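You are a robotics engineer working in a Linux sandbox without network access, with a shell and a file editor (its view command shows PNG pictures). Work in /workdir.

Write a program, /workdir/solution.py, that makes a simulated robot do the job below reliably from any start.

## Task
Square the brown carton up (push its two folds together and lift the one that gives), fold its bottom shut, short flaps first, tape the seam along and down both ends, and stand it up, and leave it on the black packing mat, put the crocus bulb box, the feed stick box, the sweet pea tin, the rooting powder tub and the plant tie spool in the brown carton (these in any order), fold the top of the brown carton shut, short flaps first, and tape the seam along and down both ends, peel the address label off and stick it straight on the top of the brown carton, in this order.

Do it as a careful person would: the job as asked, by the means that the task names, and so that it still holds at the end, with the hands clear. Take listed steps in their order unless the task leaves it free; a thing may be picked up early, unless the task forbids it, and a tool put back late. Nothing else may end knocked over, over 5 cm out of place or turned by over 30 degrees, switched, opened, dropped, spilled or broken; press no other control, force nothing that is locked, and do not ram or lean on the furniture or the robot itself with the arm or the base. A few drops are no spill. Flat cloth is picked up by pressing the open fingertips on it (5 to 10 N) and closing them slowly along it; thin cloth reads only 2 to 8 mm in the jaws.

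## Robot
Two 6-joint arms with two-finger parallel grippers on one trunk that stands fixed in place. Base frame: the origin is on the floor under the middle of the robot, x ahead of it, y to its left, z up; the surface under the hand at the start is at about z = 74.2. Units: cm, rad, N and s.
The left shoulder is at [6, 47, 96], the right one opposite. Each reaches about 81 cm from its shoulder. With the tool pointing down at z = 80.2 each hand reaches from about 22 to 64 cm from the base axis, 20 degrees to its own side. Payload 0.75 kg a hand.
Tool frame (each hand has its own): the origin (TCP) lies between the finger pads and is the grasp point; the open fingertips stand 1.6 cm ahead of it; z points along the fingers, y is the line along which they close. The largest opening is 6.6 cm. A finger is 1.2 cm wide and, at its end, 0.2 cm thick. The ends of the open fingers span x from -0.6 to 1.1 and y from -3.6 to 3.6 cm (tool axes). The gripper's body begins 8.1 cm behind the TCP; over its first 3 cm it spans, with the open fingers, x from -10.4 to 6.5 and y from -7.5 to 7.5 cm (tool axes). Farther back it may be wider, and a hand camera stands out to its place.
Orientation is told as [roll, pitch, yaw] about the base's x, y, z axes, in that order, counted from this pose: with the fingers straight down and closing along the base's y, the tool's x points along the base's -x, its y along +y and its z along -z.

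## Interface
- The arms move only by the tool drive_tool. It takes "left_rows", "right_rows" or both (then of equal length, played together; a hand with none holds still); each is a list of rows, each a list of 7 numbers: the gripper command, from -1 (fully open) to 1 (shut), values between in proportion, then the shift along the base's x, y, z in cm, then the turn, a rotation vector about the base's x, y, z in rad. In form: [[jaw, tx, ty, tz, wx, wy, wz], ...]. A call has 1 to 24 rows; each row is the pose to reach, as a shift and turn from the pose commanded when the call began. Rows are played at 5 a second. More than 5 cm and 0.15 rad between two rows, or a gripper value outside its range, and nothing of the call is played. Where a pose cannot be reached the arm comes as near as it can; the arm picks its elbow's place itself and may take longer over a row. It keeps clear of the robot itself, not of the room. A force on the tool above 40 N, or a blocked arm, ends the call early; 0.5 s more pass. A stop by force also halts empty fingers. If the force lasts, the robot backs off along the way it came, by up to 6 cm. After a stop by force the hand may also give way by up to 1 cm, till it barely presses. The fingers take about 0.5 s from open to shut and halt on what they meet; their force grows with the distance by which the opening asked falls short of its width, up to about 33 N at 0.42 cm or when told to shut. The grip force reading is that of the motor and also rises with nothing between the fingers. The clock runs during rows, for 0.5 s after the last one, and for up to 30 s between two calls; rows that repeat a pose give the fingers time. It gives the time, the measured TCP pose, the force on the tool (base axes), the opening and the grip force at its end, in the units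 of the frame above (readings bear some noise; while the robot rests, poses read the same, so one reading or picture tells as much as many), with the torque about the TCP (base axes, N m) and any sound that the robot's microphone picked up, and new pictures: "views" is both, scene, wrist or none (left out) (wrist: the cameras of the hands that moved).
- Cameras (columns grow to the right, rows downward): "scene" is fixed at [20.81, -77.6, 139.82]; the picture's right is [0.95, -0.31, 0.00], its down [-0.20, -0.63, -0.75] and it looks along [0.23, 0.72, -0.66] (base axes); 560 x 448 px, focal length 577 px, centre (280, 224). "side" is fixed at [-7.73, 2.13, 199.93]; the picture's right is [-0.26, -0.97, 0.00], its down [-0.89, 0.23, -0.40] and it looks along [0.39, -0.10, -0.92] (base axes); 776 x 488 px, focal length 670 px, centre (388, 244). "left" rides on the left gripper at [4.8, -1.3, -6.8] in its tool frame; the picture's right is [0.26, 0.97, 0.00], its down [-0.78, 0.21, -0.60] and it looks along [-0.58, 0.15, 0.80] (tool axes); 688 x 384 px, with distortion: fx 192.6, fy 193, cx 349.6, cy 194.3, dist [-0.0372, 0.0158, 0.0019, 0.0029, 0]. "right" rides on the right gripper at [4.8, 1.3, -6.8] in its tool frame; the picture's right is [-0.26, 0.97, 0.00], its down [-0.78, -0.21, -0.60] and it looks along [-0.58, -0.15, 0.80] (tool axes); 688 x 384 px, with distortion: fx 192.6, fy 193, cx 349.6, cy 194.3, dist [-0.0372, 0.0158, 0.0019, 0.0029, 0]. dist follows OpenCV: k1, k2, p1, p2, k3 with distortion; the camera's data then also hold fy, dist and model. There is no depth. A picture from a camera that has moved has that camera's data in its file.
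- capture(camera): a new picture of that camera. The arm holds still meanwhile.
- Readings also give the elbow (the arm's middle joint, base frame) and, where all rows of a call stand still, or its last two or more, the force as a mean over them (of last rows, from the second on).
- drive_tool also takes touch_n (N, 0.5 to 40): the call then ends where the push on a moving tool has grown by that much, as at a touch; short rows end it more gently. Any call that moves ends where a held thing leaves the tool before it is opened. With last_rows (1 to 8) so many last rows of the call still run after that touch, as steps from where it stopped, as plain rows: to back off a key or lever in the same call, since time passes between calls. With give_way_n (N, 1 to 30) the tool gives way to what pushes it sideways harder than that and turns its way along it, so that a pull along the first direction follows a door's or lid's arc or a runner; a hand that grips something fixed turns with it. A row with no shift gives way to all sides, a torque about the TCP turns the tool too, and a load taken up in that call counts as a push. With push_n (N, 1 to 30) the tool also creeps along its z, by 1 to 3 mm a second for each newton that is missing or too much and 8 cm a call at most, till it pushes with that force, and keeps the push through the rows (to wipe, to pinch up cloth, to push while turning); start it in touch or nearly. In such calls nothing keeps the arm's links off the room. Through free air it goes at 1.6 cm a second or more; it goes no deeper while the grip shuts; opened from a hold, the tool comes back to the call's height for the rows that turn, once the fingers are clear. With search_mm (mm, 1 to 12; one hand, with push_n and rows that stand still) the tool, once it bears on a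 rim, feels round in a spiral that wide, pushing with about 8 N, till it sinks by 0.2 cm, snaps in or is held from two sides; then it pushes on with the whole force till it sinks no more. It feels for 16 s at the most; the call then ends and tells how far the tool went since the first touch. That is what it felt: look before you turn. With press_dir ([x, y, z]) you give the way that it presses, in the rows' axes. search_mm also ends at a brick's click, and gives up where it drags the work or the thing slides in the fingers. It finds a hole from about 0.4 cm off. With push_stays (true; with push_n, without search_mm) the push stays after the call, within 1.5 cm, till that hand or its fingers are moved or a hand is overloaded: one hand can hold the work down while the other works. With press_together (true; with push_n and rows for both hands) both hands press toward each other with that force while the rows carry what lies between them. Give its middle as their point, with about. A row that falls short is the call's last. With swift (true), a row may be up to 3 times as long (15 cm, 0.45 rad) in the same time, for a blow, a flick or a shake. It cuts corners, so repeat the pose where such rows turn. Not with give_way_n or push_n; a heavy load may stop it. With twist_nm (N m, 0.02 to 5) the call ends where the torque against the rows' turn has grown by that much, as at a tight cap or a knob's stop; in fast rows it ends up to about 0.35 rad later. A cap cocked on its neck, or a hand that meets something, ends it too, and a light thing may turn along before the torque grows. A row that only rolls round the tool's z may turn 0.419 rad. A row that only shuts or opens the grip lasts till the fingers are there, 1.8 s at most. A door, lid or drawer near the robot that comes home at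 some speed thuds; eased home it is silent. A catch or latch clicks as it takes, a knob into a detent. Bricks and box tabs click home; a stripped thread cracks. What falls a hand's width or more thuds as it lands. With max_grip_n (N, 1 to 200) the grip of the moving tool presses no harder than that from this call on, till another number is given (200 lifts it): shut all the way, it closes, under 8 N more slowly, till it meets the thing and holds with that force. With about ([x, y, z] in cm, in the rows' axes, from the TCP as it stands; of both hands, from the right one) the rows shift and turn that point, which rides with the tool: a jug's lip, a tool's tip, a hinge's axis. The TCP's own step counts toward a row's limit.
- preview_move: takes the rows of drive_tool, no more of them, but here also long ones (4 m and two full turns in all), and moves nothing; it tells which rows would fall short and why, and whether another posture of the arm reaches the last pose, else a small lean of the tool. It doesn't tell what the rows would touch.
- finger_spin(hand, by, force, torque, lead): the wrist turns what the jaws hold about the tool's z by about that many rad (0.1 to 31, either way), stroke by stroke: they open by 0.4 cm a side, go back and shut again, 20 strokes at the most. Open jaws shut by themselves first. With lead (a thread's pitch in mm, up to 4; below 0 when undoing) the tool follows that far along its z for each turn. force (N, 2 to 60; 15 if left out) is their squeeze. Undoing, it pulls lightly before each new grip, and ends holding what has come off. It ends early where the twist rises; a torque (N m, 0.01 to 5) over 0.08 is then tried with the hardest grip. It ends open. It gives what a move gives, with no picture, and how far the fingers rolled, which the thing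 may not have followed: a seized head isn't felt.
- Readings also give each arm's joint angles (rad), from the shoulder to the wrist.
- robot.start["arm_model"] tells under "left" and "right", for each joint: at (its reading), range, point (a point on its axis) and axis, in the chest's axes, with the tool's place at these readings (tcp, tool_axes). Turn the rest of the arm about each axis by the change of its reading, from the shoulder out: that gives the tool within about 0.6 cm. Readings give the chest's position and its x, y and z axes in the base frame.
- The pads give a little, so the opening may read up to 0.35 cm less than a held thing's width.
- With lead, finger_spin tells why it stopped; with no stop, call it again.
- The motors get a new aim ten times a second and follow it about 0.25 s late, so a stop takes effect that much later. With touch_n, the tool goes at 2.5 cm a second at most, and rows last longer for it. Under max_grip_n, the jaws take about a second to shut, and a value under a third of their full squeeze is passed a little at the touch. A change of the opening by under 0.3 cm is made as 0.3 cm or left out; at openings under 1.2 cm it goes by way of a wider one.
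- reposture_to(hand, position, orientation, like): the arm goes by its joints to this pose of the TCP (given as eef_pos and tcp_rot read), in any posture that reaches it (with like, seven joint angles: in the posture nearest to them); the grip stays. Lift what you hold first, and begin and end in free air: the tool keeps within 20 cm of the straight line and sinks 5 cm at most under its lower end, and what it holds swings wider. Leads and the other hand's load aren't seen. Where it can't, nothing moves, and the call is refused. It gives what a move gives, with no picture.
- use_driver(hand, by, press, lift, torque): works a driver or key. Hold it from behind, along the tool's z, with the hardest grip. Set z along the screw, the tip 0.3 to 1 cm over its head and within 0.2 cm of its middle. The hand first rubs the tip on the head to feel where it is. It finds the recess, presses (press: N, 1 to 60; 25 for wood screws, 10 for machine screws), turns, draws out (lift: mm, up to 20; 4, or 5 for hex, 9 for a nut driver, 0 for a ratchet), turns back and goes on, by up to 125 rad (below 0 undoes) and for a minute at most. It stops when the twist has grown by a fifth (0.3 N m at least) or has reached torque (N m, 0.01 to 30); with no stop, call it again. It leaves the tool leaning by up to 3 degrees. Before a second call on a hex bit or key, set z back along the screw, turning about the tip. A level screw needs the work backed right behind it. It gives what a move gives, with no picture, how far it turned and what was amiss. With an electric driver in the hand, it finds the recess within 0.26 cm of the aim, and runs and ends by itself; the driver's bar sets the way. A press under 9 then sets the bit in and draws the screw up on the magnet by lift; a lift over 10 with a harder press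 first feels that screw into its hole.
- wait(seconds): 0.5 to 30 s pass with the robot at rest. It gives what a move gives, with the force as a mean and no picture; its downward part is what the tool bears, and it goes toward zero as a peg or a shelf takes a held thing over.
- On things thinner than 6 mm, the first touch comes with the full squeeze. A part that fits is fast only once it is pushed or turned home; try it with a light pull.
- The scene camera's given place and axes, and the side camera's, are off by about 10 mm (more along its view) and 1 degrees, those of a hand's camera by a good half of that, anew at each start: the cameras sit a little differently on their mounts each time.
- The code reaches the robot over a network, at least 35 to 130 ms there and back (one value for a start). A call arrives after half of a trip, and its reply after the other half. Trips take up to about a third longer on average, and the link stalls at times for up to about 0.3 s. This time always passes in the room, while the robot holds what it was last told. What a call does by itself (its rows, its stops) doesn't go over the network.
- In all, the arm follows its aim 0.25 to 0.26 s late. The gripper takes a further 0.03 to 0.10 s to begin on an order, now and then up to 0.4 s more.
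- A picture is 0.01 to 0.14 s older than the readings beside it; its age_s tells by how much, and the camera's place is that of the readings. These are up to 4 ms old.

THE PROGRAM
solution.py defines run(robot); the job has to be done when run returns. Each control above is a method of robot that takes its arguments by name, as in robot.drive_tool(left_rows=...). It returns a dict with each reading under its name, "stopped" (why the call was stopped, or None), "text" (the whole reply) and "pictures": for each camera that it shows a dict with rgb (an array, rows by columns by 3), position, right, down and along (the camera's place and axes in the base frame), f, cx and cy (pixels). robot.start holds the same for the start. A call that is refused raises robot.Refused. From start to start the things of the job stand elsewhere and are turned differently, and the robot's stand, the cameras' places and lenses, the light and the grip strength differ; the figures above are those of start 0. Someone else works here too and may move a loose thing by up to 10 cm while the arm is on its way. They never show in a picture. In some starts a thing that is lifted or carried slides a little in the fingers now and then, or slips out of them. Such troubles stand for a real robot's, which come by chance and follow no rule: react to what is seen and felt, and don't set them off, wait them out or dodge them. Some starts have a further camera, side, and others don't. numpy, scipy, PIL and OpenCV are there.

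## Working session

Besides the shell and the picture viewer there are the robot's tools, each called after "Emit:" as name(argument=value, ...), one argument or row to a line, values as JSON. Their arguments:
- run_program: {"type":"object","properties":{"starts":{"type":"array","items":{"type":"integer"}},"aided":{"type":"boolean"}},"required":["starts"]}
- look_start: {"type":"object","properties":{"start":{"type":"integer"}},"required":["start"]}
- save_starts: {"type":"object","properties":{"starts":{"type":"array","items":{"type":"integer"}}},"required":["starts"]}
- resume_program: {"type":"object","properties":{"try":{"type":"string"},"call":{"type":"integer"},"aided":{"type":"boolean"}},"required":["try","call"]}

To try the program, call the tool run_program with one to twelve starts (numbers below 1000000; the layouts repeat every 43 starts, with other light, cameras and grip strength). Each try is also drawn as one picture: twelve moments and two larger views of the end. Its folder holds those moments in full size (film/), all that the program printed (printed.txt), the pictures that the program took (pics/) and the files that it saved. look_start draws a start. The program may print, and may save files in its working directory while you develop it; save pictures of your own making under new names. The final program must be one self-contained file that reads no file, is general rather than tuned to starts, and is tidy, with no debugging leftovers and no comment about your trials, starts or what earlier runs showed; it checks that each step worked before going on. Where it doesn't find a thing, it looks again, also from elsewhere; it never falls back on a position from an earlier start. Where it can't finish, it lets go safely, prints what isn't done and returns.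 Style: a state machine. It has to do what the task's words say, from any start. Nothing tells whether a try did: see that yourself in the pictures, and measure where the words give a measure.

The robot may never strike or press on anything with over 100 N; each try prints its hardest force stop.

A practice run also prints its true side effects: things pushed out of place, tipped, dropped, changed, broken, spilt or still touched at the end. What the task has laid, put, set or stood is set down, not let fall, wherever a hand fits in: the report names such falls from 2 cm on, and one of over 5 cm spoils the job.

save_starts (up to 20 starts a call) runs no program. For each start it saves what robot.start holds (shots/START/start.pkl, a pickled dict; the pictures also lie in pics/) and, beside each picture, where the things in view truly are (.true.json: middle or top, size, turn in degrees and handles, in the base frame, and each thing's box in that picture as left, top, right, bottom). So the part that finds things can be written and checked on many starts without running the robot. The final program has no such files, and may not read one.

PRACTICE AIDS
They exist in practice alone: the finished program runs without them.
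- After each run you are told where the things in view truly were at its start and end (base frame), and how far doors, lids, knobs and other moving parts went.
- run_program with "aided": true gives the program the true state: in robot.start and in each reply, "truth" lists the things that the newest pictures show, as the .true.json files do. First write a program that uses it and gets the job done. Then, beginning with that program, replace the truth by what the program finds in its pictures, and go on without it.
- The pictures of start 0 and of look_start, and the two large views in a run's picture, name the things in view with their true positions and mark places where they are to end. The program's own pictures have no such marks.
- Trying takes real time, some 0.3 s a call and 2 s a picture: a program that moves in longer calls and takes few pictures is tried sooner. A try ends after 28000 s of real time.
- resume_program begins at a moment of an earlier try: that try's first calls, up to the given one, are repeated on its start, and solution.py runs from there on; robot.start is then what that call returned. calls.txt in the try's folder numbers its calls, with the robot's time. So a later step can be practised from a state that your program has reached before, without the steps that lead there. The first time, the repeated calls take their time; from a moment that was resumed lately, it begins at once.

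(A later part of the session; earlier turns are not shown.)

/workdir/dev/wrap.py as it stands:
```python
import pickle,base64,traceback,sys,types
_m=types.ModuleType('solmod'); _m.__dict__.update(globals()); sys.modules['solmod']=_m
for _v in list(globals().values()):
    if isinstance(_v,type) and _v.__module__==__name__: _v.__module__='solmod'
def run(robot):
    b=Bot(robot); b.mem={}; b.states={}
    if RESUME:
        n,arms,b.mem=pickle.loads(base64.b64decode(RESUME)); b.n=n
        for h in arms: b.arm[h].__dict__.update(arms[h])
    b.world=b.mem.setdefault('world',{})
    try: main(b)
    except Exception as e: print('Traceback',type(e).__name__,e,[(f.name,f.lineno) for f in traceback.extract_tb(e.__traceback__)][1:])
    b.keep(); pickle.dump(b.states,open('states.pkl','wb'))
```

```bash
cd /workdir; cat src/10_geometry.py src/20_arms.py
```

```text
"""Set up a flat carton, tape its bottom, pack it, tape its top and label it, with two arms.

Units are cm, N and s. Angles are in degrees, except those of the joints and rotation vectors.
The file goes from geometry over arm control and vision to the state machine of the job.
"""
from collections import namedtuple
from itertools import product

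import cv2
import numpy as np
from scipy.spatial.transform import Rotation

# ---------------------------------------------------------------------------- geometry

X, Y, Z = np.eye(3)
ZERO = np.zeros(3)
DOWN = np.diag([-1.0, 1.0, -1.0])       # the tool's axes with the fingers straight down


class Failed(Exception):
    """A step did not work."""


class Unreachable(Failed):
    """An arm has no way to a pose."""


def check(condition, trouble):
    if not condition:
        raise Failed(trouble)


def vec(*values):
    return np.array(values, float)


def norm(v):
    return float(np.linalg.norm(v))


def unit(v):
    return np.asarray(v, float) / norm(v)


def cos(angle):
    return np.cos(np.radians(angle))


def sin(angle):
    return np.sin(np.radians(angle))


def wrap(angle, period=360.0):
    return (angle + period / 2) % period - period / 2


def azimuth(angle):
    """The level direction at that angle from the x axis."""
    return vec(cos(angle), sin(angle), 0)


def heading(v):
    return float(np.degrees(np.arctan2(v[1], v[0])))


def at_height(point, z):
    return vec(point[0], point[1], z)


def rotation(rotvec):
    return cv2.Rodrigues(np.asarray(rotvec, float))[0]


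def rotvec_of(matrix):
    return Rotation.from_matrix(matrix).as_rotvec()


def about(axis, angle):
    return rotation(unit(axis) * np.radians(angle))


def frame(z, x):
    """Axes whose z is given and whose x is as near to the given one as it can be."""
    z = unit(z)
    x = unit(x - z * (x @ z))
    return np.column_stack([x, np.cross(z, x), z])


def leaning(side, angle, camera):
    """Tool axes with the fingers down, the hand leaning to `side` and its camera toward `camera`."""
    return frame(-Z * cos(angle) - side * sin(angle), camera)


def between(a, b, share):
    """The pose that lies by that share on the way from pose a to pose b."""
    return a[0] + (b[0] - a[0]) * share, rotation(rotvec_of(b[1] @ a[1].T) * share) @ a[1]


# ---------------------------------------------------------------------------- kinematics

SIGN = {'left': -1.0, 'right': 1.0}
UPPER_ARM, FOREARM, HAND = vec(5.955, 0, 30), 30.0, 19.98
JOINT_RANGE = np.array([[-3.054, 3.054], [-1.815, 1.222], [0.035, 3.107],
                        [-3.054, 3.054], [-1.833, 2.199], [-3.054, 3.054]])
TIP = vec(0, 0, 1.6)                    # between the fingertips, in tool axes
FULL_WIDTH = 6.6


class Linkage:
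    """The geometry of one arm: its shoulder's place and axes, and by how much its joints read too low."""

    def __init__(self, side):
        self.sign = SIGN[side]
        self.shoulder, self.axes, self.offset = vec(6, -47 * self.sign, 96), np.eye(3), np.zeros(6)

    def chain(self, q):
        """The TCP, the tool's axes, and each joint's axis and place, at the joint readings q."""
        s, q = self.sign, q + self.offset
        base = self.axes @ rotation(Z * s * q[0])
        upper = base @ rotation(Y * q[1])
        fore = upper @ rotation(Y * q[2])
        twisted = fore @ rotation(Z * s * q[3])
        tool = twisted @ rotation(Y * q[4]) @ rotation(Z * s * q[5])
        elbow = self.shoulder + upper @ UPPER_ARM
        wrist = elbow + fore[:, 2] * FOREARM
        axes = np.array([s * base[:, 2], base[:, 1], base[:, 1], s * fore[:, 2], twisted[:, 1], s * tool[:, 2]])
        places = np.array([self.shoulder, self.shoulder, elbow, wrist, wrist, wrist])
        return wrist + tool[:, 2] * HAND, tool, axes, places

    def forward(self, q):
        return self.chain(q)[:2]

    def jacobian(self, q, point=ZERO):
        """How a point of the tool shifts and how the tool turns with each joint."""
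        p, tool, axes, places = self.chain(q)
        return np.vstack([np.cross(axes, p + tool @ point - places).T, axes.T])

    def inverse(self, p, tool, near=None, bend=1):
        """Joint readings for a pose: those nearest to `near`, else those with the wrist bent as told."""
        s, upper, knee = self.sign, norm(UPPER_ARM), np.arctan2(UPPER_ARM[0], UPPER_ARM[2])
        wrist = (p - tool[:, 2] * HAND - self.shoulder) @ self.axes
        opening = (wrist @ wrist - upper ** 2 - FOREARM ** 2) / (2 * upper * FOREARM)
        if abs(opening) > 1:
            return None
        elbow = np.arccos(opening)
        swing = np.arctan2(wrist[1], wrist[0])
        lift = (np.arctan2(np.hypot(wrist[0], wrist[1]), wrist[2])
                - np.arctan2(FOREARM * np.sin(elbow), upper + FOREARM * np.cos(elbow)))
        m = (self.axes @ rotation(Z * swing) @ rotation(Y * (lift + elbow))).T @ tool
        first = vec(s * swing, lift - knee, elbow + knee, s * np.arctan2(m[1, 2], m[0, 2]),
                    np.arccos(np.clip(m[2, 2], -1, 1)), s * np.arctan2(m[2, 1], -m[2, 0]))
        second = first * [1, 1, 1, 1, -1, 1] + [0, 0, 0, np.pi, 0, np.pi]
        both = [wrap(q - self.offset, 2 * np.pi) for q in (first, second)]
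        if near is None:
            return both[0 if bend > 0 else 1]
        return min((near + wrap(q - near, 2 * np.pi) for q in both), key=lambda q: np.abs(q - near).sum())

    def posture(self, p, tool, bend):
        """Joint readings for a pose that keep away from limits and from a stretched elbow or wrist."""
        q = self.inverse(p, tool, bend=bend)
        return q if margin(q) > 0.05 and q[2] > 0.55 and q[4] * bend > 0.2 else None


def margin(q):
    """How far the joints are from the ends of their ranges."""
    return -1.0 if q is None else min((q - JOINT_RANGE[:, 0]).min(), (JOINT_RANGE[:, 1] - q).min())


# ---------------------------------------------------------------------------- arm control

STIFFNESS = vec(86, 265, 227, 70, 75, 15)                   # of the joints, N m / rad
FRICTION = {'left': vec(.0051, .0098, .0083, .0025, .0022, .006),       # by which they trail, rad
            'right': vec(.0062, .0062, .0098, .0025, .0022, .003)}
SAG = {'left': vec(.007, .002, .009, .001), 'right': vec(.0005, -.0005, .006, .0027)}
SOFTNESS = vec(1, 1, 1, 3.3, 3, 3)
ROW_SHIFT, ROW_TURN, ROWS = 4.9, 0.147, 24

Goal = namedtuple('Goal', 'place tool opening point', defaults=(FULL_WIDTH, TIP))


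class Arm:
    """One arm: where it truly is, where it should be, and the command that brings it there.

    The arm is built a little differently from what the robot is told, sags, and trails by friction.
    All poses here are true ones; only `aim`, the pose last commanded, is in the robot's own terms.
    """

    def __init__(self, side, reply):
        self.side = side
        self.told, self.true = Linkage(side), Linkage(side)
        self.bias = np.zeros(6)         # what is left of the trailing, learned in free air
        self.drift = np.zeros(6)        # the way each joint last went, -1 to 1
        self.point = TIP                # of the tool: places and forces are told for it
        self.empty_hand()
        self.read(reply)
        self.opening = self.width
        self.restart()

    def empty_hand(self):
        self.load, self.carried = (0.0, ZERO), np.zeros((0, 4))

    def read(self, reply):
        def reading(name):
            return np.array(reply[self.side + '_' + name], float)
        tool = Rotation.from_euler('xyz', reading('tcp_rot')).as_matrix() @ DOWN
        coarse = np.delete(reading('joint angles'), 2)
        fine = self.told.inverse(reading('eef_pos'), tool, coarse)
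        self.q = fine if fine is not None and norm(fine - coarse) < 0.05 else coarse
        self.p, self.tool = self.true.forward(self.q)
        self.width, self.grip = float(reading('gripper_width')), float(reading('gripper_force'))
        self.push = norm(reading('contact_force'))

    def restart(self, aim=None):
        """Go on from where the arm stands, under a command that may be only roughly known."""
        self.aim, self.unsure = aim or self.told.forward(self.q), aim is None
        self.goal, self.goal_q, self.force = (self.p, self.tool), self.q.copy(), ZERO
        self.drift = np.zeros(6)

    def correct(self, change):
        """Take in a change of the joints' offsets and of the shoulder's place and axes."""
        true = self.true
        true.offset, true.shoulder = true.offset + change[:6], true.shoulder + change[6:9]
        true.axes = rotation(change[9:]) @ true.axes
        (self.p, self.tool), self.goal = true.forward(self.q), true.forward(self.goal_q)

    def learn(self):
        """Put down to the model whatever the arm, resting in free air, is off its goal."""
        error = self.q - self.goal_q
        if self.unsure:
            self.aim = self.told.forward(self.told.inverse(*self.aim, self.q) + error)
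        else:
            self.bias = self.bias + error
        self.goal_q, self.unsure = self.q.copy(), False

    @property
    def bend(self):
        return np.sign(self.goal_q[4])

    @property
    def at(self):
        return self.p + self.tool @ self.point

    @property
    def wanted(self):
        return self.goal[0] + self.goal[1] @ self.point

    def posture(self, p, tool, bend=None):
        q = self.true.posture(p, tool, bend or self.bend)
        if q is None:
            raise Unreachable('the %s arm cannot reach %s' % (self.side, p.round()))
        return q

    def sag(self, q):
        p, tool, axes, places = self.true.chain(q)
        masses = np.array([places[2], places[3], places[3] + 10 * tool[:, 2],
                           places[3] + 10 * tool[:, 0], p + tool @ self.load[1]])
        levers = (np.cross(masses[:, None] - places, -Z) * axes).sum(2) / 30
        levers[0, 2:] = levers[1, 3:] = 0
        return SOFTNESS * (np.r_[SAG[self.side], self.load[0]] @ levers)

    def line(self, *stops, step=3.0, opening=None):
        """Rows (opening, TCP, axes, force) that lead the tool's point straight through the stops.

        A stop is (place, axes, force); what is None or left out stays as it was.
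        """
        opening = self.opening if opening is None else opening
        old, point, rows = (self.wanted, self.goal[1], self.force), self.point, []
        for stop in stops:
            new = [was if now is None else now for was, now in zip(old, (*stop, None, None))]
            turn = norm(rotvec_of(new[1] @ old[1].T))
            count = int(max((norm(new[0] - old[0]) + turn * norm(point)) / step, turn / 0.1,
                            norm(new[2] - old[2]) / 4) - 1e-6) + 1
            for share in np.arange(1, count + 1) / count:
                place, tool = between(old, new, share)
                rows.append((opening, place - tool @ point, tool, old[2] + (new[2] - old[2]) * share))
            old = new
        return rows

    def commands(self, rows):
        """For each row the pose to command, and the arm's state after it."""
        q, drift, bias, result = self.goal_q, self.drift, self.bias, []
        for opening, p, tool, force in rows:
            last, q = q, self.true.inverse(p, tool, q)
            if margin(q) < 0:
                raise Unreachable('the %s arm cannot reach %s' % (self.side, p.round()))
            drift = np.clip(drift + (q - last) / 0.0015, -1, 1)
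            bias = bias * np.exp(-norm(q - last) / 1.2)
            press = self.true.jacobian(q, self.point)[:3].T @ force / 100 / STIFFNESS
            aim = self.told.forward(q - bias - self.sag(q) + FRICTION[self.side] * drift + press)
            result.append(dict(aim=aim, opening=opening, goal=(p, tool), goal_q=q, drift=drift, bias=bias,
                               force=force))
        return result


class Robot:
    """The two arms, moved in true coordinates."""

    def __init__(self, link):
        self.link = link
        self.left, self.right = self.arms = [Arm(side, link.start) for side in SIGN]
        self.room = {}                  # obstacles by name
        self.sounds = ''

    def other(self, arm):
        return self.left if arm is self.right else self.right

    def call(self, control, **arguments):
        reply = getattr(self.link, control)(**arguments)
        if 'left_eef_pos' in reply:
            for arm in self.arms:
                arm.read(reply)
        self.sounds += str(reply.get('heard') or '')
        return reply

    def play(self, paths, free=()):
        """Play rows on one or both arms. `free` names those that end in free air."""
        length = max(map(len, paths.values()))
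        plans = [arm.commands(rows + rows[-1:] * (length - len(rows))) for arm, rows in paths.items()]
        steps, last = [], [arm.aim for arm in paths]
        for states in zip(*plans):
            count = 1 + int(max(max(norm(state['aim'][0] - was[0]) / ROW_SHIFT,
                                    norm(rotvec_of(state['aim'][1] @ was[1].T)) / ROW_TURN)
                                for state, was in zip(states, last)))
            steps += [[dict(state, aim=between(was, state['aim'], k / count)) for state, was in zip(states, last)]
                      for k in range(1, count + 1)]
            last = [state['aim'] for state in states]
        for first in range(0, len(steps), ROWS):
            batch = dict(zip(paths, zip(*steps[first:first + ROWS])))
            reply = self.call('drive_tool', **{arm.side + '_rows': [
                [self.jaw(state['opening']), *(state['aim'][0] - arm.aim[0]).tolist(),
                 *rotvec_of(state['aim'][1] @ arm.aim[1].T).tolist()] for state in states]
                for arm, states in batch.items()})
            for arm, states in batch.items():
                vars(arm).update(states[-1])
            if reply['stopped'] or any('out of reach' in key for key in reply):
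                for arm in paths:
                    arm.restart()
                raise Failed('an arm was stopped (%s)' % (reply['stopped'] or 'out of reach'))
        for arm in free:
            arm.learn()

    @staticmethod
    def jaw(opening):
        return float(np.clip(1 - 2 * opening / FULL_WIDTH, -1, 1))

    def move(self, arm, *stops, touching=False, **options):
        """Lead one hand through the stops; see Arm.line."""
        self.play({arm: arm.line(*stops, **options)}, free=() if touching else [arm])

    def move_both(self, stops, touching=False, **options):
        """Lead both hands through their stops, which the function `stops` gives for an arm."""
        self.play({arm: arm.line(*stops(arm), **options) for arm in self.arms}, free=() if touching else self.arms)

    def shift(self, arm, way, **options):
        self.move(arm, (arm.wanted + way, None, ZERO), **options)

    def settle(self, *arms, within=0.12, times=2):
        """Correct what the arms, in free air, are still off their goals."""
        for _ in range(times):
            off = [arm for arm in arms if norm(arm.at - arm.wanted) > within]
            if off:
                self.play({arm: [(arm.opening, *arm.goal, arm.force)] for arm in off}, free=off)

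    def feel(self, arms, way, reach):
        """Lead the hands on in small steps till each, having begun to move, is held back."""
        going = set()
        for _ in range(int(reach / 0.2)):
            before = {arm: arm.at for arm in arms}
            self.play({arm: arm.line((arm.wanted + 0.2 * way,)) for arm in arms})
            progress = {arm: (arm.at - before[arm]) @ way for arm in arms}
            arms = [arm for arm in arms
                    if progress[arm] > 0.07 or (arm.wanted - arm.at) @ way < (0.2 if arm in going else 0.6)]
            going.update(arm for arm in arms if progress[arm] > 0.12)
            if not arms:
                return
        raise Failed('a hand feels nothing where it should')

    def set_opening(self, arm, opening, rows=1):
        arm.opening = opening
        self.call('drive_tool', **{arm.side + '_rows': [[self.jaw(opening), 0, 0, 0, 0, 0, 0]] * rows})

    def wait(self, seconds):
        self.call('wait', seconds=seconds)

    def reposture(self, arm, p, tool, bend):
        """Swing the arm by its joints to a pose, with the wrist bent the given way."""
        q = arm.posture(p, tool, bend)
        aim = arm.told.forward(q - arm.sag(q))
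        self.call('reposture_to', hand=arm.side, position=aim[0].tolist(), like=np.insert(q, 2, 0).tolist(),
                  orientation=Rotation.from_matrix(aim[1] @ DOWN).as_euler('xyz').tolist())
        arm.restart(aim)
        arm.bias = arm.q - q

    def planner(self, arm, opening, other_q=None, skip=()):
        other = self.other(arm)
        other_q = other.goal_q if other_q is None else other_q
        return Planner(arm.true, np.vstack([hand_balls(opening), arm.carried]),
                       [solid for name, solid in self.room.items() if name not in skip],
                       arm_balls(other.true, other_q, np.vstack([hand_balls(other.width), other.carried])))

    def clearance(self, arm, goal, skip=()):
        """How far the arm would be from all obstacles at a goal; far below zero if that is out of reach."""
        q = arm.true.posture(goal.place - goal.tool @ goal.point, goal.tool, arm.bend)
        return -99.0 if q is None else self.planner(arm, goal.opening, skip=skip).clearance([q])[0, :-1].min()

    def travel(self, goals, skip=(), speed=1.0, gap=2.0):
        """Bring hands to {arm: Goal} round all obstacles, together where that is safe."""
        paths, balls, ends = {}, [], {}
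        for arm, (place, tool, opening, point) in goals.items():
            ends[arm], arm.point = arm.posture(place - tool @ point, tool), point
            planner = self.planner(arm, max(arm.width, opening), ends.get(self.other(arm)), skip)
            way = timed(arm.true, planner.route(arm.goal_q, ends[arm], gap), speed)
            paths[arm] = [(opening, *arm.true.forward(q), ZERO) for q in way]
            balls.append([arm_balls(arm.true, q, planner.hand) for q in way])
        together = False
        if len(balls) == 2:
            gaps = [ball_gap(*(b[min(k, len(b) - 1)] for b in balls)) for k in range(max(map(len, balls)))]
            together = min(gaps) > min(4, gaps[0] - 0.2, gaps[-1] - 0.2)
        for part in [paths] if together else [{arm: rows} for arm, rows in paths.items()]:
            self.play(part, free=part)
```

```bash
cd /workdir; cat src/30_routes.py src/60_things.py
```

```text
# ---------------------------------------------------------------------------- routes

BODY_BALLS = np.array([[x, y, -9.8, 1.8] for x in (-2, 2) for y in (-5.9, -3, 0, 3, 5.9)]
                      + [[-5.3, 0, -11.5, 2.6], [-8, 1, -11, 2.6], [-8, -1, -11, 2.6], [4.6, 0, -8.6, 2.1],
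                         [0, 0, -13, 3.2], [0, 0, -16.5, 3.2], [0, 0, -20, 3.6]])
CUBE = np.array([[x, y, z] for x in (-.5, .5) for y in (-.5, .5) for z in (-.5, .5)])
FINGER_BALLS = np.array([[0, .2, 1, .7], [-.1, .55, -.8, 1.1], [-.3, 1, -3.2, 1.7], [-.5, 1.4, -6.2, 2.2]])


class Solid:
    """A box or cylinder to keep clear of."""

    def __init__(self, centre, size, axes=np.eye(3), round=False):
        self.centre, self.half, self.axes, self.round = vec(*centre), vec(*size) / 2, axes, round

    def corners(self, spare=0.0):
        return self.centre + (2 * CUBE * (self.half + spare)) @ self.axes.T

    def distance(self, points):
        p = np.abs((points - self.centre) @ self.axes)
        d = p - self.half
        if self.round:
            d = np.stack([np.hypot(p[..., 0], p[..., 1]) - self.half[0], d[..., 2]], -1)
        return np.linalg.norm(np.maximum(d, 0), axis=-1) + np.minimum(d.max(-1), 0)


class Solids(list):
    def distance(self, points):
        return np.min([solid.distance(points) for solid in self], 0)


def hand_balls(opening):
    """Balls (x, y, z, radius) that cover the hand, in tool axes."""
    finger = FINGER_BALLS + [0, opening / 2, 0, 0]
    return np.vstack([finger, finger * [1, -1, 1, 1], BODY_BALLS])


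def arm_balls(linkage, q, hand):
    """Balls that cover the hand and the arm at joint angles q."""
    p, tool, _, (shoulder, _, elbow, wrist, _, _) = linkage.chain(q)
    shares = np.linspace(0, 1, 7)[1:, None]
    links = np.vstack([wrist + (elbow - wrist) * shares, elbow + (shoulder - elbow) * shares[:4]])
    return np.vstack([np.c_[p + hand[:, :3] @ tool.T, hand[:, 3]], np.c_[links, np.full(len(links), 3.6)]])


def ball_gap(a, b):
    """The least distance between the balls a, or each set of them, and the balls b."""
    return (np.linalg.norm(a[..., None, :3] - b[:, :3], axis=-1) - a[..., 3:] - b[:, 3]).min((-2, -1))


class Planner:
    """Finds a way for one arm between solids and past the other arm."""

    def __init__(self, linkage, hand, solids, other_arm):
        self.linkage, self.hand, self.solids, self.other_arm = linkage, hand, solids, other_arm
        self.need = 0.0

    def clearance(self, way):
        """For each posture, its distance from each solid and, last, from the other arm."""
        balls = np.array([arm_balls(self.linkage, q, self.hand) for q in way])
        gaps = [(solid.distance(balls[..., :3]) - balls[..., 3]).min(1) for solid in self.solids]
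        return np.array(gaps + [ball_gap(balls, self.other_arm) - 1.0]).T

    def is_clear(self, way):
        return way is not None and (self.clearance(way) > self.need).all()

    def straight(self, start, end):
        a, b, way = self.linkage.forward(start), self.linkage.forward(end), [start]
        count = int(max(norm(b[0] - a[0]) / 2, norm(rotvec_of(b[1] @ a[1].T)) / 0.08)) + 1
        for share in np.arange(1, count + 1) / count:
            q = self.linkage.inverse(*between(a, b, share), way[-1])
            if margin(q) < 0.04 or q[4] * np.sign(start[4]) < 0.2 or np.abs(q - way[-1]).max() > 0.25:
                return None
            way.append(q)
        return np.array(way) if np.abs(way[-1] - end).max() < 0.01 else None

    def leg(self, start, end):
        """A clear way that is straight for the hand or else for the joints, or None."""
        way = self.straight(start, end)
        if self.is_clear(way):
            return way
        way = np.linspace(start, end, int(np.abs((end - start) * [1, 1, 1, .5, .6, .4]).max() / 0.05) + 2)
        return way if self.is_clear(way) else None

    def route(self, start, end, gap):
        """Postures from start to end; where no single leg does, two trees are grown toward each other."""
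        self.need = np.minimum(gap, self.clearance([start, end]).min(0) - 0.15)
        way = self.leg(start, end)
        if way is not None:
            return way
        rng, trees, found = np.random.default_rng(0), [[start[None]], [end[None]]], []
        for attempt in range(800):
            tree, other = trees[attempt % 2], trees[1 - attempt % 2]
            stem = tree[rng.integers(len(tree))]
            share = rng.uniform(0, 0.6) * (rng.random() < 0.7)
            p, tool = self.linkage.forward(stem[-1] + share * (other[0][0] - stem[-1]))
            q = self.linkage.posture(p + (rng.normal(size=3) + 0.8 * Z) * rng.uniform(2, 9),
                                     rotation(rng.normal(size=3) * 0.15) @ tool, np.sign(start[4]))
            twig = self.leg(stem[-1], q) if q is not None and self.is_clear([q]) else None
            if twig is None:
                continue
            tree.append(np.vstack([stem, twig[1:]]))
            for far in (other[0], min(other, key=lambda branch: norm(branch[-1] - q))):
                bridge = self.leg(q, far[-1])
                if bridge is not None:
                    way = np.vstack([tree[-1], bridge[1:], far[-2::-1]])
                    found.append(way[::-1] if attempt % 2 else way)
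                    break
            if len(found) >= 4:
                break
        if not found:
            raise Unreachable('an arm finds no way')
        way = min(found, key=len)
        for _ in range(12):
            i, j = sorted(rng.integers(len(way), size=2))
            cut = self.leg(way[i], way[j]) if j > i + 3 else None
            if cut is not None and len(cut) <= j - i:
                way = np.vstack([way[:i], cut, way[j + 1:]])
        return way


def timed(linkage, way, speed):
    """Space the postures of a way one row apart, with a gentle start and end."""
    poses = [linkage.forward(q) for q in way]
    times = np.r_[0, np.cumsum([max(norm(b[0] - a[0]) / 4.0, norm(rotvec_of(b[1] @ a[1].T)) / 0.125,
                                    np.abs(change).max() / 0.16) / speed
                                for a, b, change in zip(poses, poses[1:], np.diff(way, axis=0))])]
    pace = np.r_[0.5, np.ones(int(times[-1])), 0.6, 0.25]
    return [vec(*(np.interp(t, times, way[:, joint]) for joint in range(6)))
            for t in np.cumsum(pace) / pace.sum() * times[-1]]


# ---------------------------------------------------------------------------- the things

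CARD = dict(card=1, tape=1, yellow=0)


class Thing:
    """A thing made of parts (palette, faces in its own axes), and the pose (x, y, yaw) it was last seen at."""

    slack = (8,)                        # degrees of doubt in its angles for each cm in its place

    def __init__(self, name, size, parts, period=180.0, middle=(0, 0), least=0.4):
        self.name, self.size, self.period, self.middle, self.least = name, vec(*size), period, vec(*middle, 0), least
        self.palettes, self.faces = zip(*parts)
        self.pose, self.base, self.least_area = None, TABLE_Z, 0.4 * size[0] * size[1]
        if not period:
            self.slack = (0,)

    @property
    def axes(self):
        return about(Z, self.pose[2])

    @property
    def place(self):
        return vec(*self.pose[:3], self.base)

    @property
    def flat(self):
        return self.size[2] < 2

    @property
    def centre(self):
        return vec(*self.pose[:2], self.base + self.size[2] / 2) + self.axes @ self.middle

    def shapes(self, poses):
        return [posed(faces + self.base * Z, poses) for faces in self.faces]

    def solid(self):
        return Solid(self.centre, self.size, self.axes, round=not self.period)

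    def refine(self, views, guess, spread, **options):
        """The pose near the guess that fits best, and how well: above 1 if it is the thing."""
        pose, contrasts, areas = fit(views, self.palettes, self.shapes, guess, spread * vec(1, 1, *self.slack), **options)
        return pose, min(contrasts.min() / self.least, areas.max() / self.least_area)

    def track(self, views, guess=None, spread=1.0, **options):
        """Look for the thing near a guess, by default where it was; True if it is seen there."""
        pose, quality = self.refine(views, self.pose if guess is None else guess, spread, **options)
        if quality > 1:
            self.take(pose)
        return quality > 1

    def take(self, pose):
        self.pose = pose

    def find(self, views, box, taken=()):
        """Look for the thing anywhere in the box (x0, x1, y0, y1), except on the taken solids."""
        heights = [self.base + faces[..., 2].max() for faces in self.faces]
        best = (None, 0.0)
        for place in likely_places(views, self.palettes, heights, min(self.size[:2]), box, taken, 3):
            for yaw in np.arange(0, self.period or 1, 60):
                trial = self.refine(views, (*(place - about(Z, yaw)[:2] @ self.middle), yaw), 2, rounds=8)
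                best = max(best, trial, key=lambda result: result[1])
            if best[1] > 1.3:
                break
        return best[1] > 0.5 and self.track(views, (*best[0][:2], wrap(best[0][2], self.period or 1)), 0.6)


def printed_box(name, colour, size):
    faces = block((-size[0] / 2, size[0] / 2), (-size[1] / 2, size[1] / 2), (0, size[2]))
    return Thing(name, size, [({colour: 1, 'pale': 0.3, 'dark': 0}, faces)])


def goods():
    """What goes into the carton, in the order of packing."""
    return [printed_box('feed stick box', 'yellow', (10, 4.5, 2.4)),
            printed_box('crocus bulb box', 'purple', (9, 5.5, 4)),
            printed_box('sweet pea tin', 'blue', (7.5, 5, 2.2)),
            Thing('rooting powder tub', (4.4, 4.4, 4), [(dict(red=1), drum(2.2, (3.2, 4)))], period=0),
            Thing('plant tie spool', (4.5, 4.5, 4), [(dict(card=1), drum(2.25, (3.7, 4))),
                                                     (dict(twine=1, card=0), drum(2.0, (0.3, 3.7)))], period=0, least=0.25)]


class TapeGun(Thing):
    """The gun as it lies on its side. Its origin is the roller and its handle points along -x."""

    HUB = vec(-10.3, 6.35, 0)

    def __init__(self):
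        red = np.concatenate([block((-29.2, -16.3), (2.55, 4.55), (1.5, 4.45)), drum(3.6, (5.3, 5.5), 12) + self.HUB])
        super().__init__('tape gun', (31, 5.6, 5.6), [(dict(red=1), red)], period=360, middle=(-14, 2), least=0.5)
        self.least_area = 35

    def solid(self):
        hub = vec(*self.pose[:2], self.centre[2]) + self.axes @ self.HUB
        return Solids([super().solid(), Solid(hub, (11.2, 11.2, 5.6), round=True)])


def packing_mat():
    mat = Thing('mat', (30, 44, 0.2), [(dict(dark=1, card=0.3), block((-15, 15), (-22, 22), (0, 0.2))[5:])], least=0.2)
    mat.slack = (0.5,)
    return mat


def address_label():
    faces = block((-5.7, 5.7), (-3.8, 3.8), (0, 7.5))[5:]
    return Thing('label', (11.4, 7.6, 7.5), [(dict(pale=1, dark=-0.6), faces)])


def flat_carton():
    """Its x runs from the bottom flaps to the top flaps; its two folds lie at the ends of y."""
    faces = np.concatenate([block((-12.55, 12.55), (-18.2, 18.2), (0.2, 1.1)), block((-5, 5), (-18.6, 18.6), (0.2, 1.1))])
    return Thing('carton', (25, 37, 1.3), [(CARD, faces)], least=0.5)


class Tube(Thing):
    """The carton on its front wall. Its pose is that wall's, and the angle at which the end walls rise."""

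    slack = (3, 6)

    def __init__(self):
        super().__init__('carton', (25, 30, 16), [(CARD, None)], least=0.55)

    def shapes(self, poses):
        rise = 15.35 * (np.outer(sin(poses[:, 3]), Z) - np.outer(cos(poses[:, 3]), Y))
        ring = np.stack([0 * rise + 11.2 * Y, 0 * rise - 11.2 * Y, rise - 11.2 * Y, rise + 11.2 * Y], 1) + (MAT_Z + 0.2) * Z
        ahead = np.roll(ring, 1, 1)
        return [posed(np.stack([ring - 12.55 * X, ring + 12.55 * X, ahead + 12.55 * X, ahead - 12.55 * X], 2), poses)]

    @property
    def back_wall(self):
        return vec(*self.pose[:2], MAT_Z + 0.2) + self.axes @ (15.35 * vec(0, -cos(self.pose[3]), sin(self.pose[3])))

    def solid(self):
        return Solid(at_height((self.back_wall[:2] + self.pose[:2]) / 2, 82), (25, 23 + 15 * abs(cos(self.pose[3])), 16), self.axes)


HALF_LENGTH, HALF_WIDTH, FLAP = 11.35, 7.85, 7.5
UPRIGHT_RIM, UPTURNED_RIM = 84.6, 91.8


class Carton(Thing):
    """The carton as it stands. Its pose also has its skew and how far its four upper flaps lean in.

    Its own axes are e along the seam, n across it, and z; the flaps are those at +e, -e, +n and -n.
    """

    def __init__(self, rim, pose):
        super().__init__('carton', (2 * HALF_LENGTH, 2 * HALF_WIDTH, rim - TABLE_Z), [(CARD, None)], least=0.5)
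        self.rim, self.pose, self.flaps_seen = rim, vec(*pose), None

    def take(self, pose):
        """Outlines tell the flaps' angles only roughly, so these are kept apart."""
        self.pose[:4], self.flaps_seen = pose[:4], pose[4:]

    @property
    def e(self):
        return azimuth(self.pose[2])

    @property
    def n(self):
        return azimuth(self.pose[2] + 90)

    @property
    def flaps(self):
        return self.pose[4:]

    @property
    def slack(self):
        return (3, 3, *np.where(self.flaps == 90, 0, 10))

    def at(self, s=0.0, n=0.0, up=0.0):
        """A point told from the middle of the rim."""
        return vec(*self.pose[:2], self.rim + up) + s * self.e + n * self.n

    def shapes(self, poses):
        body = block((-HALF_LENGTH, HALF_LENGTH), (-HALF_WIDTH, HALF_WIDTH), (MAT_Z + 0.1, self.rim))
        faces = list(np.repeat(body[:4 if self.rim == UPTURNED_RIM else 5, None], len(poses), 1))
        for angle, out, far, half, up in zip(poses[:, 4:].T, (X, -X, Y, -Y), (11.25, 11.25, 7.75, 7.75),
                                             (7.15, 7.15, 10.65, 10.65), (0, 0, 0.35, 0.35)):
            ends = out * far + (self.rim + up) * Z + np.outer([1, -1, -1, 1], np.cross(Z, out)) * half
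            faces.append(ends + (np.outer(cos(angle), Z) - np.outer(sin(angle), out))[:, None] * vec(0, 0, FLAP, FLAP)[:, None])
        faces = np.stack(faces, 1)
        faces[..., 0] += faces[..., 1] * sin(poses[:, 3, None, None])
        return [posed(faces, poses)]

    def solid(self):
        flaps = [Solid(face.mean(0), (norm(face[1] - face[0]), 1.5, FLAP), frame(face[2] - face[1], face[1] - face[0]))
                 for face in self.shapes(self.pose[None])[0][0, -4:]]
        return Solids([super().solid()] + flaps)
```

```bash
cd /workdir; cat src/50_vision.py; cat dev2/wrap.py; cat mk; cat dry
```

```text
# ---------------------------------------------------------------------------- vision

COLOURS = {
    'table': [(123, 137, 110), (150, 166, 135), (100, 112, 92), (72, 84, 66), (168, 174, 148)],
    'twine': [(78, 117, 69), (50, 76, 40), (94, 145, 85)],
    'dark': [(90, 94, 98), (60, 60, 62), (28, 28, 28), (138, 144, 152), (115, 114, 114), (70, 76, 90)],
    'pale': [(238, 242, 240), (212, 226, 238), (192, 190, 180), (160, 158, 150), (222, 220, 208)],
    'card': [(239, 209, 162), (207, 179, 139), (243, 236, 190), (220, 208, 171), (175, 142, 105),
             (140, 112, 80), (105, 83, 60), (205, 165, 118), (72, 56, 40), (255, 254, 210), (255, 254, 230)],
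    'tape': [(205, 146, 65), (229, 168, 88), (164, 112, 50), (238, 187, 108), (120, 80, 34)],
    'yellow': [(130, 115, 48), (179, 159, 62), (235, 222, 105), (235, 234, 152), (210, 195, 85)],
    'red': [(200, 78, 71), (235, 95, 84), (220, 114, 110), (229, 143, 142), (150, 60, 52), (255, 160, 155),
            (255, 190, 185), (255, 212, 208)],
    'purple': [(143, 116, 185), (162, 126, 214), (99, 78, 133), (74, 56, 100), (197, 176, 226)],
    'blue': [(93, 134, 206), (59, 88, 141), (141, 174, 224), (50, 75, 118)],
}
LEVELS = 48


def colour_table():
    """For each of LEVELS^3 colours, how likely it is each of the named ones."""
    def lab(rgb):
        return cv2.cvtColor(np.float32(rgb)[None] / 255, cv2.COLOR_RGB2Lab)[0] * np.float32([0.5, 1, 1])
    steps = (np.arange(LEVELS) + 0.5) * 256 / LEVELS
    grid = lab(np.stack(np.meshgrid(steps, steps, steps, indexing='ij'), -1).reshape(-1, 3))
    distances = np.array([np.linalg.norm(grid[:, None] - lab(samples), axis=2).min(1) for samples in COLOURS.values()])
    odds = np.exp((distances.min(0) - distances) / 1.5)
    return dict(zip(COLOURS, odds / odds.sum(0)))


LIKELY = colour_table()


def colour_cast(views):
    """Gains that give the table, the greenest large thing in one camera's views, its usual hue."""
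    grid = np.stack(np.meshgrid(np.arange(28, 60.0), np.arange(-50, 45.0), [TABLE_Z]), -1).reshape(-1, 3)
    colours = np.vstack([view.sample(cv2.blur(view.rgb, (5, 5)), grid)[0] for view in views]) + 1.0
    colours = colours[(colours[:, 1] > 70) & (colours[:, 1] < 190)]
    if len(colours) < 50:
        return np.ones(3)
    green = np.log(colours) @ [-0.5, 1, -0.5]
    gains = COLOURS['table'][0] / np.median(colours[green > np.quantile(green, 0.6)], 0)
    return gains / gains[1]


def evidence(view, palette):
    """For each pixel how well it fits the palette {colour: -1 to 1}; colours not named count -1."""
    if view.colours is None:
        rgb = cv2.GaussianBlur(view.rgb, (0, 0), 0.7)
        levels = np.minimum(rgb * np.where(rgb[..., 1:2] < 250, view.gains, 1) * (LEVELS / 256), LEVELS - 1)
        view.colours = levels.astype(int) @ [LEVELS ** 2, LEVELS, 1]
    return sum(LIKELY[name] * palette.get(name, -1) for name in COLOURS)[view.colours]


class Silhouettes:
    """Sums one view's evidence over outlines, for many candidate poses at a time, in square cm."""

    def __init__(self, view, palette, ignore=()):
        self.view = view
        rays = view.own_rays(np.stack(np.meshgrid(*map(np.arange, view.size[::-1])), -1))
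        world = rays @ view.axes.T
        before_wall = world[..., 0] * (view.place[2] - TABLE_Z) < -world[..., 2] * (BACK_WALL - view.place[0])
        hidden = np.zeros(view.size, np.uint8)
        for corners in ignore:
            view.cover(hidden, corners)
        weight = rays[..., 2] ** 3 / view.matrix[0, 0] ** 2 * (view.open & before_wall & (hidden == 0))
        self.sums = [np.pad(np.cumsum(image, 1), ((0, 0), (1, 1))) for image in (weight * evidence(view, palette), weight)]

    def __call__(self, faces, rows_wanted, layers=1):
        """faces: candidates x faces x 4 corners x 3. Gives the evidence and, if asked, the area in view."""
        height, width = self.view.size
        corners = self.view.homogeneous(faces)
        top, bottom = 0, height
        if corners[..., 2].min() > 0.5:
            v = corners[..., 1] / corners[..., 2]
            top, bottom = int(np.clip(v.min(), 0, height)), int(np.clip(v.max() + 1, 0, height))
        stride = max(1, (bottom - top) // rows_wanted)
        rows = np.arange(top + stride // 2, bottom, stride)
        lines = np.cross(corners, np.roll(corners, -1, 2))
        lines *= np.sign((lines[:, :, :1] * corners[:, :, 2:3]).sum(-1, keepdims=True))
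        a, b, c = np.moveaxis(lines, (3, 2), (0, 1))[:, :, :, None]
        a = np.where(np.abs(a) < 1e-6, 1e-6, a)
        cuts = np.float32(-b / a) * np.float32(rows)[:, None] + np.float32(0.5 - c / a)
        starts = np.where(a > 0, cuts, 0).max(0).clip(0, width)
        ends = np.sort(np.where(a < 0, cuts, width).min(0).clip(starts, width))
        starts = np.sort(starts)
        starts[..., 1:] = np.maximum(starts[..., 1:], ends[..., :-1])
        limits = np.stack([ends, starts])
        index = limits.astype(int)
        share, index = limits - index, index + rows[:, None] * (width + 2)
        scale = stride * ((faces.mean((1, 2)) - self.view.place) ** 2).sum(1)
        totals = [(sums.take(index) * (1 - share) + sums.take(index + 1) * share).sum((2, 3)) for sums in self.sums[:layers]]
        return np.array([(total[0] - total[1]) * scale for total in totals])


BACK_WALL = 82.0


def fit(views, palettes, shapes, guess, spread, ignore=(), rounds=16):
    """Fit a model's outlines to the views by the cross-entropy method.

    shapes(candidates) gives the faces of each part of the model; palettes has the parts' colours.
    Returns the best candidate, by how much each part then stands out (0 to 1), and its area in view.
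    """
    parts = [[Silhouettes(view, palette, ignore) for view in views] for palette in palettes]
    guess, spread, rng = vec(*guess), vec(*spread), np.random.default_rng(0)
    count = 16 + 8 * len(guess)
    weights = np.log(count // 4 + 0.5) - np.log(np.arange(count // 4) + 1)
    weights /= weights.sum()
    mean, scatter = np.zeros(len(guess)), np.eye(len(guess))
    for turn in range(rounds):
        noise = rng.normal(size=(count * (3 if turn == 0 else 1) // 2, len(guess))) @ np.linalg.cholesky(scatter).T
        tries = mean + np.vstack([noise, -noise])
        scores = sum(judge(faces, 30 + 8 * turn)[0] for judges, faces in zip(parts, shapes(guess + tries * spread))
                     for judge in judges) - 0.15 * (tries ** 2).sum(1)
        steps = tries[np.argsort(-scores)[:len(weights)]] - mean
        mean, scatter = mean + weights @ steps, 0.3 * scatter + 0.7 * (steps.T * weights) @ steps
    best = guess + mean * spread
    contrasts, areas = [], []
    for judges, faces in zip(parts, shapes(best[None])):
        grown = np.concatenate([faces + 1.2 * azimuth(angle) for angle in range(0, 360, 60)], 1)
        inner, outer = (sum(judge(outline, 200, 2)[:, 0] for judge in judges) for outline in (faces, grown))
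        contrasts.append((inner[0] / (inner[1] + 1) - (outer[0] - inner[0]) / (outer[1] - inner[1] + 1)) / 2)
        areas.append(inner[1])
    return best, np.array(contrasts), np.array(areas)


def likely_places(views, palettes, heights, size, box, taken, count):
    """The free places in box (x0, x1, y0, y1) round which, seen from above, most of the colours show."""
    xs, ys = np.arange(box[0], box[1], 0.5), np.arange(box[2], box[3], 0.5)
    score = 0
    for palette, z in zip(palettes, heights):
        grid = np.stack(np.meshgrid(xs, ys, [z], indexing='ij'), -1).reshape(-1, 3)
        total, seen = np.zeros(len(grid)), np.full(len(grid), 0.5)
        for view in views:
            values, visible = view.sample(evidence(view, {max(palette, key=palette.get): 1}), grid)
            total[visible] += values + 1
            seen[visible] += 1
        for solid in taken:
            total[solid.distance(grid * [1, 1, 0] + (TABLE_Z + 0.6) * Z) < 0.5] = 0
        score = score + np.log(cv2.GaussianBlur((total / seen).reshape(len(xs), -1), (0, 0), size / 1.5) + 0.02)
    places = []
    for _ in range(count):
        i, j = np.unravel_index(score.argmax(), score.shape)
        places.append(vec(xs[i], ys[j]))
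        score[np.hypot(xs[:, None] - xs[i], ys - ys[j]) < size] = -np.inf
    return places


def block(x, y, z):
    """The six faces of a box with the given ranges."""
    ring = ((0, 0), (0, 1), (1, 1), (1, 0))
    return np.array([[(x[k], y[i], z[j]) for i, j in ring] for k in (0, 1)]
                    + [[(x[i], y[k], z[j]) for i, j in ring] for k in (0, 1)]
                    + [[(x[i], y[j], z[k]) for i, j in ring] for k in (0, 1)], float)


def drum(radius, z, sides=8):
    """Faces that cover an upright cylinder with the range z."""
    rim = np.array([azimuth(360 * k / sides) for k in range(sides)]) * radius * (1 + 1.6 / sides ** 2)
    half = sides // 2
    return np.array([rim[[k, k + 1, -k - 2, -k - 1]] + height * Z for k in range(half - 1) for height in z]
                    + [rim[[k, k + half, k + half, k]] + np.outer(np.repeat(z, 2), Z) for k in range(half)])


def posed(faces, poses):
    """Faces (one set, or one for each pose) turned and shifted by poses (x, y, yaw, ...)."""
    x, y, yaw = (poses[:, k, None, None] for k in range(3))
    u, v, w = np.moveaxis(faces, -1, 0)
    return np.stack([x + cos(yaw) * u - sin(yaw) * v, y + sin(yaw) * u + cos(yaw) * v, w + 0 * x], -1)



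# ======== development wrapper
import pickle,base64,traceback,sys,types,zlib,time
np.set_printoptions(suppress=True,linewidth=220,precision=1)
_m=types.ModuleType('solmod'); sys.modules['solmod']=_m
class Link:
    def __init__(s,r,n=0):
        s.r=r; s.n=n; s.start=dict(r.start); s.Refused=r.Refused; s.truth=r.start.get('truth') or []; s.clock=r.start['clock']; s.last=r.start; s.known={}
        if not SIDE and 'pictures' in s.start: s.start['pictures']={k:v for k,v in s.start['pictures'].items() if k!='side'}
    def __getattr__(s,name):
        if name.startswith('__'): raise AttributeError(name)
        def f(**kw):
            rep=getattr(s.r,name)(**kw); s.n+=1; s.clock=rep.get('clock',s.clock)
            if 'left_eef_pos' in rep: s.last=rep
            s.truth=rep.get('truth') or s.truth
            if rep.get('stopped'): print('  #%d STOP'%s.n,str(rep['stopped'])[:110])
            for k in rep:
                if 'out of reach' in k: print('  #%d REACH'%s.n,k[:5],str(rep[k])[:150])
            if rep.get('heard') and 'rip' not in str(rep['heard']): print('  #%d heard'%s.n,str(rep['heard'])[:80])
            return rep
        return f
    def __reduce__(s): return (int,())
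def T(name):
    for t in LINK.truth:
        if t['name']==name: return t
def carton_truth():
    o=[]
    for t in LINK.truth:
        n=t['name']
        if n=='brown carton': o.append('_%s y%.0f t%.0f'%(vec(*t['centre']),t['yaw'],t['tilt']))
        elif 'now' in t and (not FLAPS or 'wall' in n or FLAPS in n): o.append('%s%d'%(''.join(w[0] for w in n.split()[2:]),t['now']))
    return ' '.join(sorted(o))
def dbg(tag='',*cams):
    for c in cams: LINK.capture(camera=c)
    if QUIET: return
    print('#%d'%LINK.n,tag,*['%s%s F%s w%.1f'%(a.side[0],a.at-a.wanted,np.round(LINK.last[a.side+'_contact_force']).astype(int),a.width) for a in JOB.robot.arms if a.side[0] in ARMS],carton_truth())
def gun_dbg(carton,cam='scene'):
    if QUIET: return
    LINK.capture(camera=cam); R=JOB.right; e,n,c=carton.e,carton.n,carton.at(); d=R.at-c; g=T('red tape gun'); tr=''
    if g:
        v=vec(*g['handles'][0])-g['centre']; th=np.degrees(np.arctan2(-v@e,v[2]))-10.2; p=g['centre']+gun_tool(carton.pose[2],th)@vec(14.15,5.05,0)-c; tr=vec(p@e,p@n,p[2],th)
    print('#%d'%LINK.n,vec(d@e,d@n,d[2]),'true',tr,'F',np.round(np.array(LINK.last['right_contact_force'])@carton.axes).astype(int),'w%.2f'%R.width,true_carton(carton))
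def true_carton(carton):
    t=T('brown carton')
    if not t: return ''
    e=azimuth(t['yaw']); c=vec(*t['centre'])-7.67*np.cross(Z,e)*(1 if carton.rim<90 else -1); d=c-carton.at()
    return 'carton off %s'%vec(d@carton.e,d@carton.n,wrap(t['yaw']-carton.pose[2],180))
def overlay(views,shapes,name):
    ims=[]
    for v in views:
        im=v.rgb[:,:,::-1].copy(); im[~v.open]=im[~v.open]*0.7+np.array([60,0,0]); pts=[]
        for faces in shapes:
            for P in faces[0]:
                for a,b in zip(P,np.roll(P,1,0)):
                    L=a+(b-a)*np.linspace(0,1,8)[:,None]; L=L[v.homogeneous(L)[:,2]>1]
                    if len(L)>1:
                        uv=v.pixels(L); uv=uv[np.abs(uv).max(1)<3000]; pts.append(uv)
                        if len(uv)>1: cv2.polylines(im,[(uv*16).astype(np.int32)],False,(0,0,255),1,cv2.LINE_AA,4)
        c=np.median(np.vstack(pts),0) if pts else np.array([300,200]); x=int(np.clip(c[0]-190,0,im.shape[1]-380)); y=int(np.clip(c[1]-170,0,im.shape[0]-340))
        ims.append(im[y:y+340,x:x+380])
    cv2.imwrite(name,np.hstack(ims))
_track=Thing.track
def track(s,views,guess=None,spread=1.0,**k):
    g=vec(*(s.pose if guess is None else guess)); _r=s.refine; Q=[]
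    def refine(*a,**kw): Q.append(_r(*a,**kw)); return Q[-1]
    s.refine=refine
    try: ok=_track(s,views,guess,spread,**k)
    finally: del s.refine
    if STATE!='survey':
        p,q=Q[-1]; print('#%d see %s'%(LINK.n,s.name),p,'q%.1f'%q,'moved %.1f'%norm((p-g)[:2]),(true_carton(s) if hasattr(s,'rim') else '')+carton_truth() if s.name=='carton' else T(s.name) and (T(s.name)['centre'],T(s.name).get('yaw'),T(s.name).get('tilt')))
        overlay(views,s.shapes(p[None]),'fit%03d_%s.png'%(LINK.n,s.name.split()[0]))
        if DUMP:
            for v in views: v.colours=None
            pickle.dump((views,s,g,p,LINK.truth),open('fit%03d.pkl'%LINK.n,'wb'))
    return ok
Thing.track=track
_m.__dict__.update(globals())
for _v in list(globals().values()):
    if isinstance(_v,type) and _v.__module__==__name__: _v.__module__='solmod'
def key_of(rep): return tuple(np.round([rep['clock'],*rep['left_eef_pos'],*rep['right_eef_pos']],1))
def run(robot):
    global LINK,JOB,STATE
    states={}; LINK=Link(robot); STATE='survey'; t0=time.time()
    if robot.start['clock']>0.5:
        key=min(RESUME,key=lambda k:sum(abs(a-b)*w for a,b,w in zip(k,key_of(robot.start),[0.1]+[1]*6)))
        LINK.n,STATE,JOB=pickle.loads(zlib.decompress(base64.b64decode(RESUME[key]))); JOB.robot.link=LINK; STATE=FIRST or STATE
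    else: JOB=Job(LINK)
    try:
        while True:
            states[LINK.n]=(STATE,key_of(dict(LINK.last,clock=LINK.clock)),base64.b64encode(zlib.compress(pickle.dumps((LINK.n,STATE,JOB)))).decode())
            if STATE=='done' or (STATE==STOP and len(states)>1): break
            print('== #%d t%.0f'%(LINK.n,LINK.clock),STATE)
            STATE=globals()[STATE](JOB) if STATE.startswith('x_') else JOB.step(STATE) if hasattr(JOB,'step') else getattr(JOB,STATE)()
    except Exception as e: print('Traceback',type(e).__name__,e,[(f.name,f.lineno) for f in traceback.extract_tb(e.__traceback__)][1:])
    print('end #%d t%.0f real %.0f'%(LINK.n,LINK.clock,time.time()-t0)); pickle.dump(states,open('states.pkl','wb'))
#!/usr/bin/env python3
# mk [-r RUN[,RUN] STATE[:k]|CALL] [NAME=value ...] [files...]
import sys,pickle,os,py_compile,glob
os.chdir('/workdir'); a=sys.argv[1:]; res={}
if a and a[0]=='-r':
    for run in sorted(r for p in a[1].split(',') for r in glob.glob('runs/%s*'%p)):
        if not os.path.exists(run+'/states.pkl'): continue
        S=pickle.load(open(run+'/states.pkl','rb')); name,_,k=a[2].partition(':')
        hits=[n for n,v in S.items() if v[0]==name or str(n)==name]
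        if len(hits)>int(k or 0): n=hits[int(k or 0)]; res[S[n][1]]=S[n][2]; print(run[5:],n,end='; ')
    a=a[3:]
opt=dict(STOP=None,FIRST=None,SIDE=False,QUIET=False,DUMP=False,ARMS='lr',FLAPS='')
for x in a:
    if '=' in x: k,v=x.split('=',1); opt[k]=int(v) if v.isdigit() else v
src=''.join(open(f).read() for f in sorted(glob.glob('src/*.py'))+[x for x in a if '=' not in x])
src+='\n'+''.join('%s=%r\n'%kv for kv in opt.items())+'RESUME=%r\n'%res+open('dev2/wrap.py').read()
open('solution.py','w').write(src); py_compile.compile('solution.py',doraise=True)
#!/bin/bash
cd /workdir; export OMP_NUM_THREADS=1 OPENBLAS_NUM_THREADS=1
python3 tools/dry3.py $(seq 0 19) "$@" > tmp/d1.txt 2>&1 &
python3 tools/dry3.py $(seq 20 24) $(seq 26 39) "$@" > tmp/d2.txt 2>&1; wait
cat tmp/d1.txt tmp/d2.txt | sed 's/ t[0-9]* n[0-9]* p[0-9]*$//' | awk 'NF>1'
```

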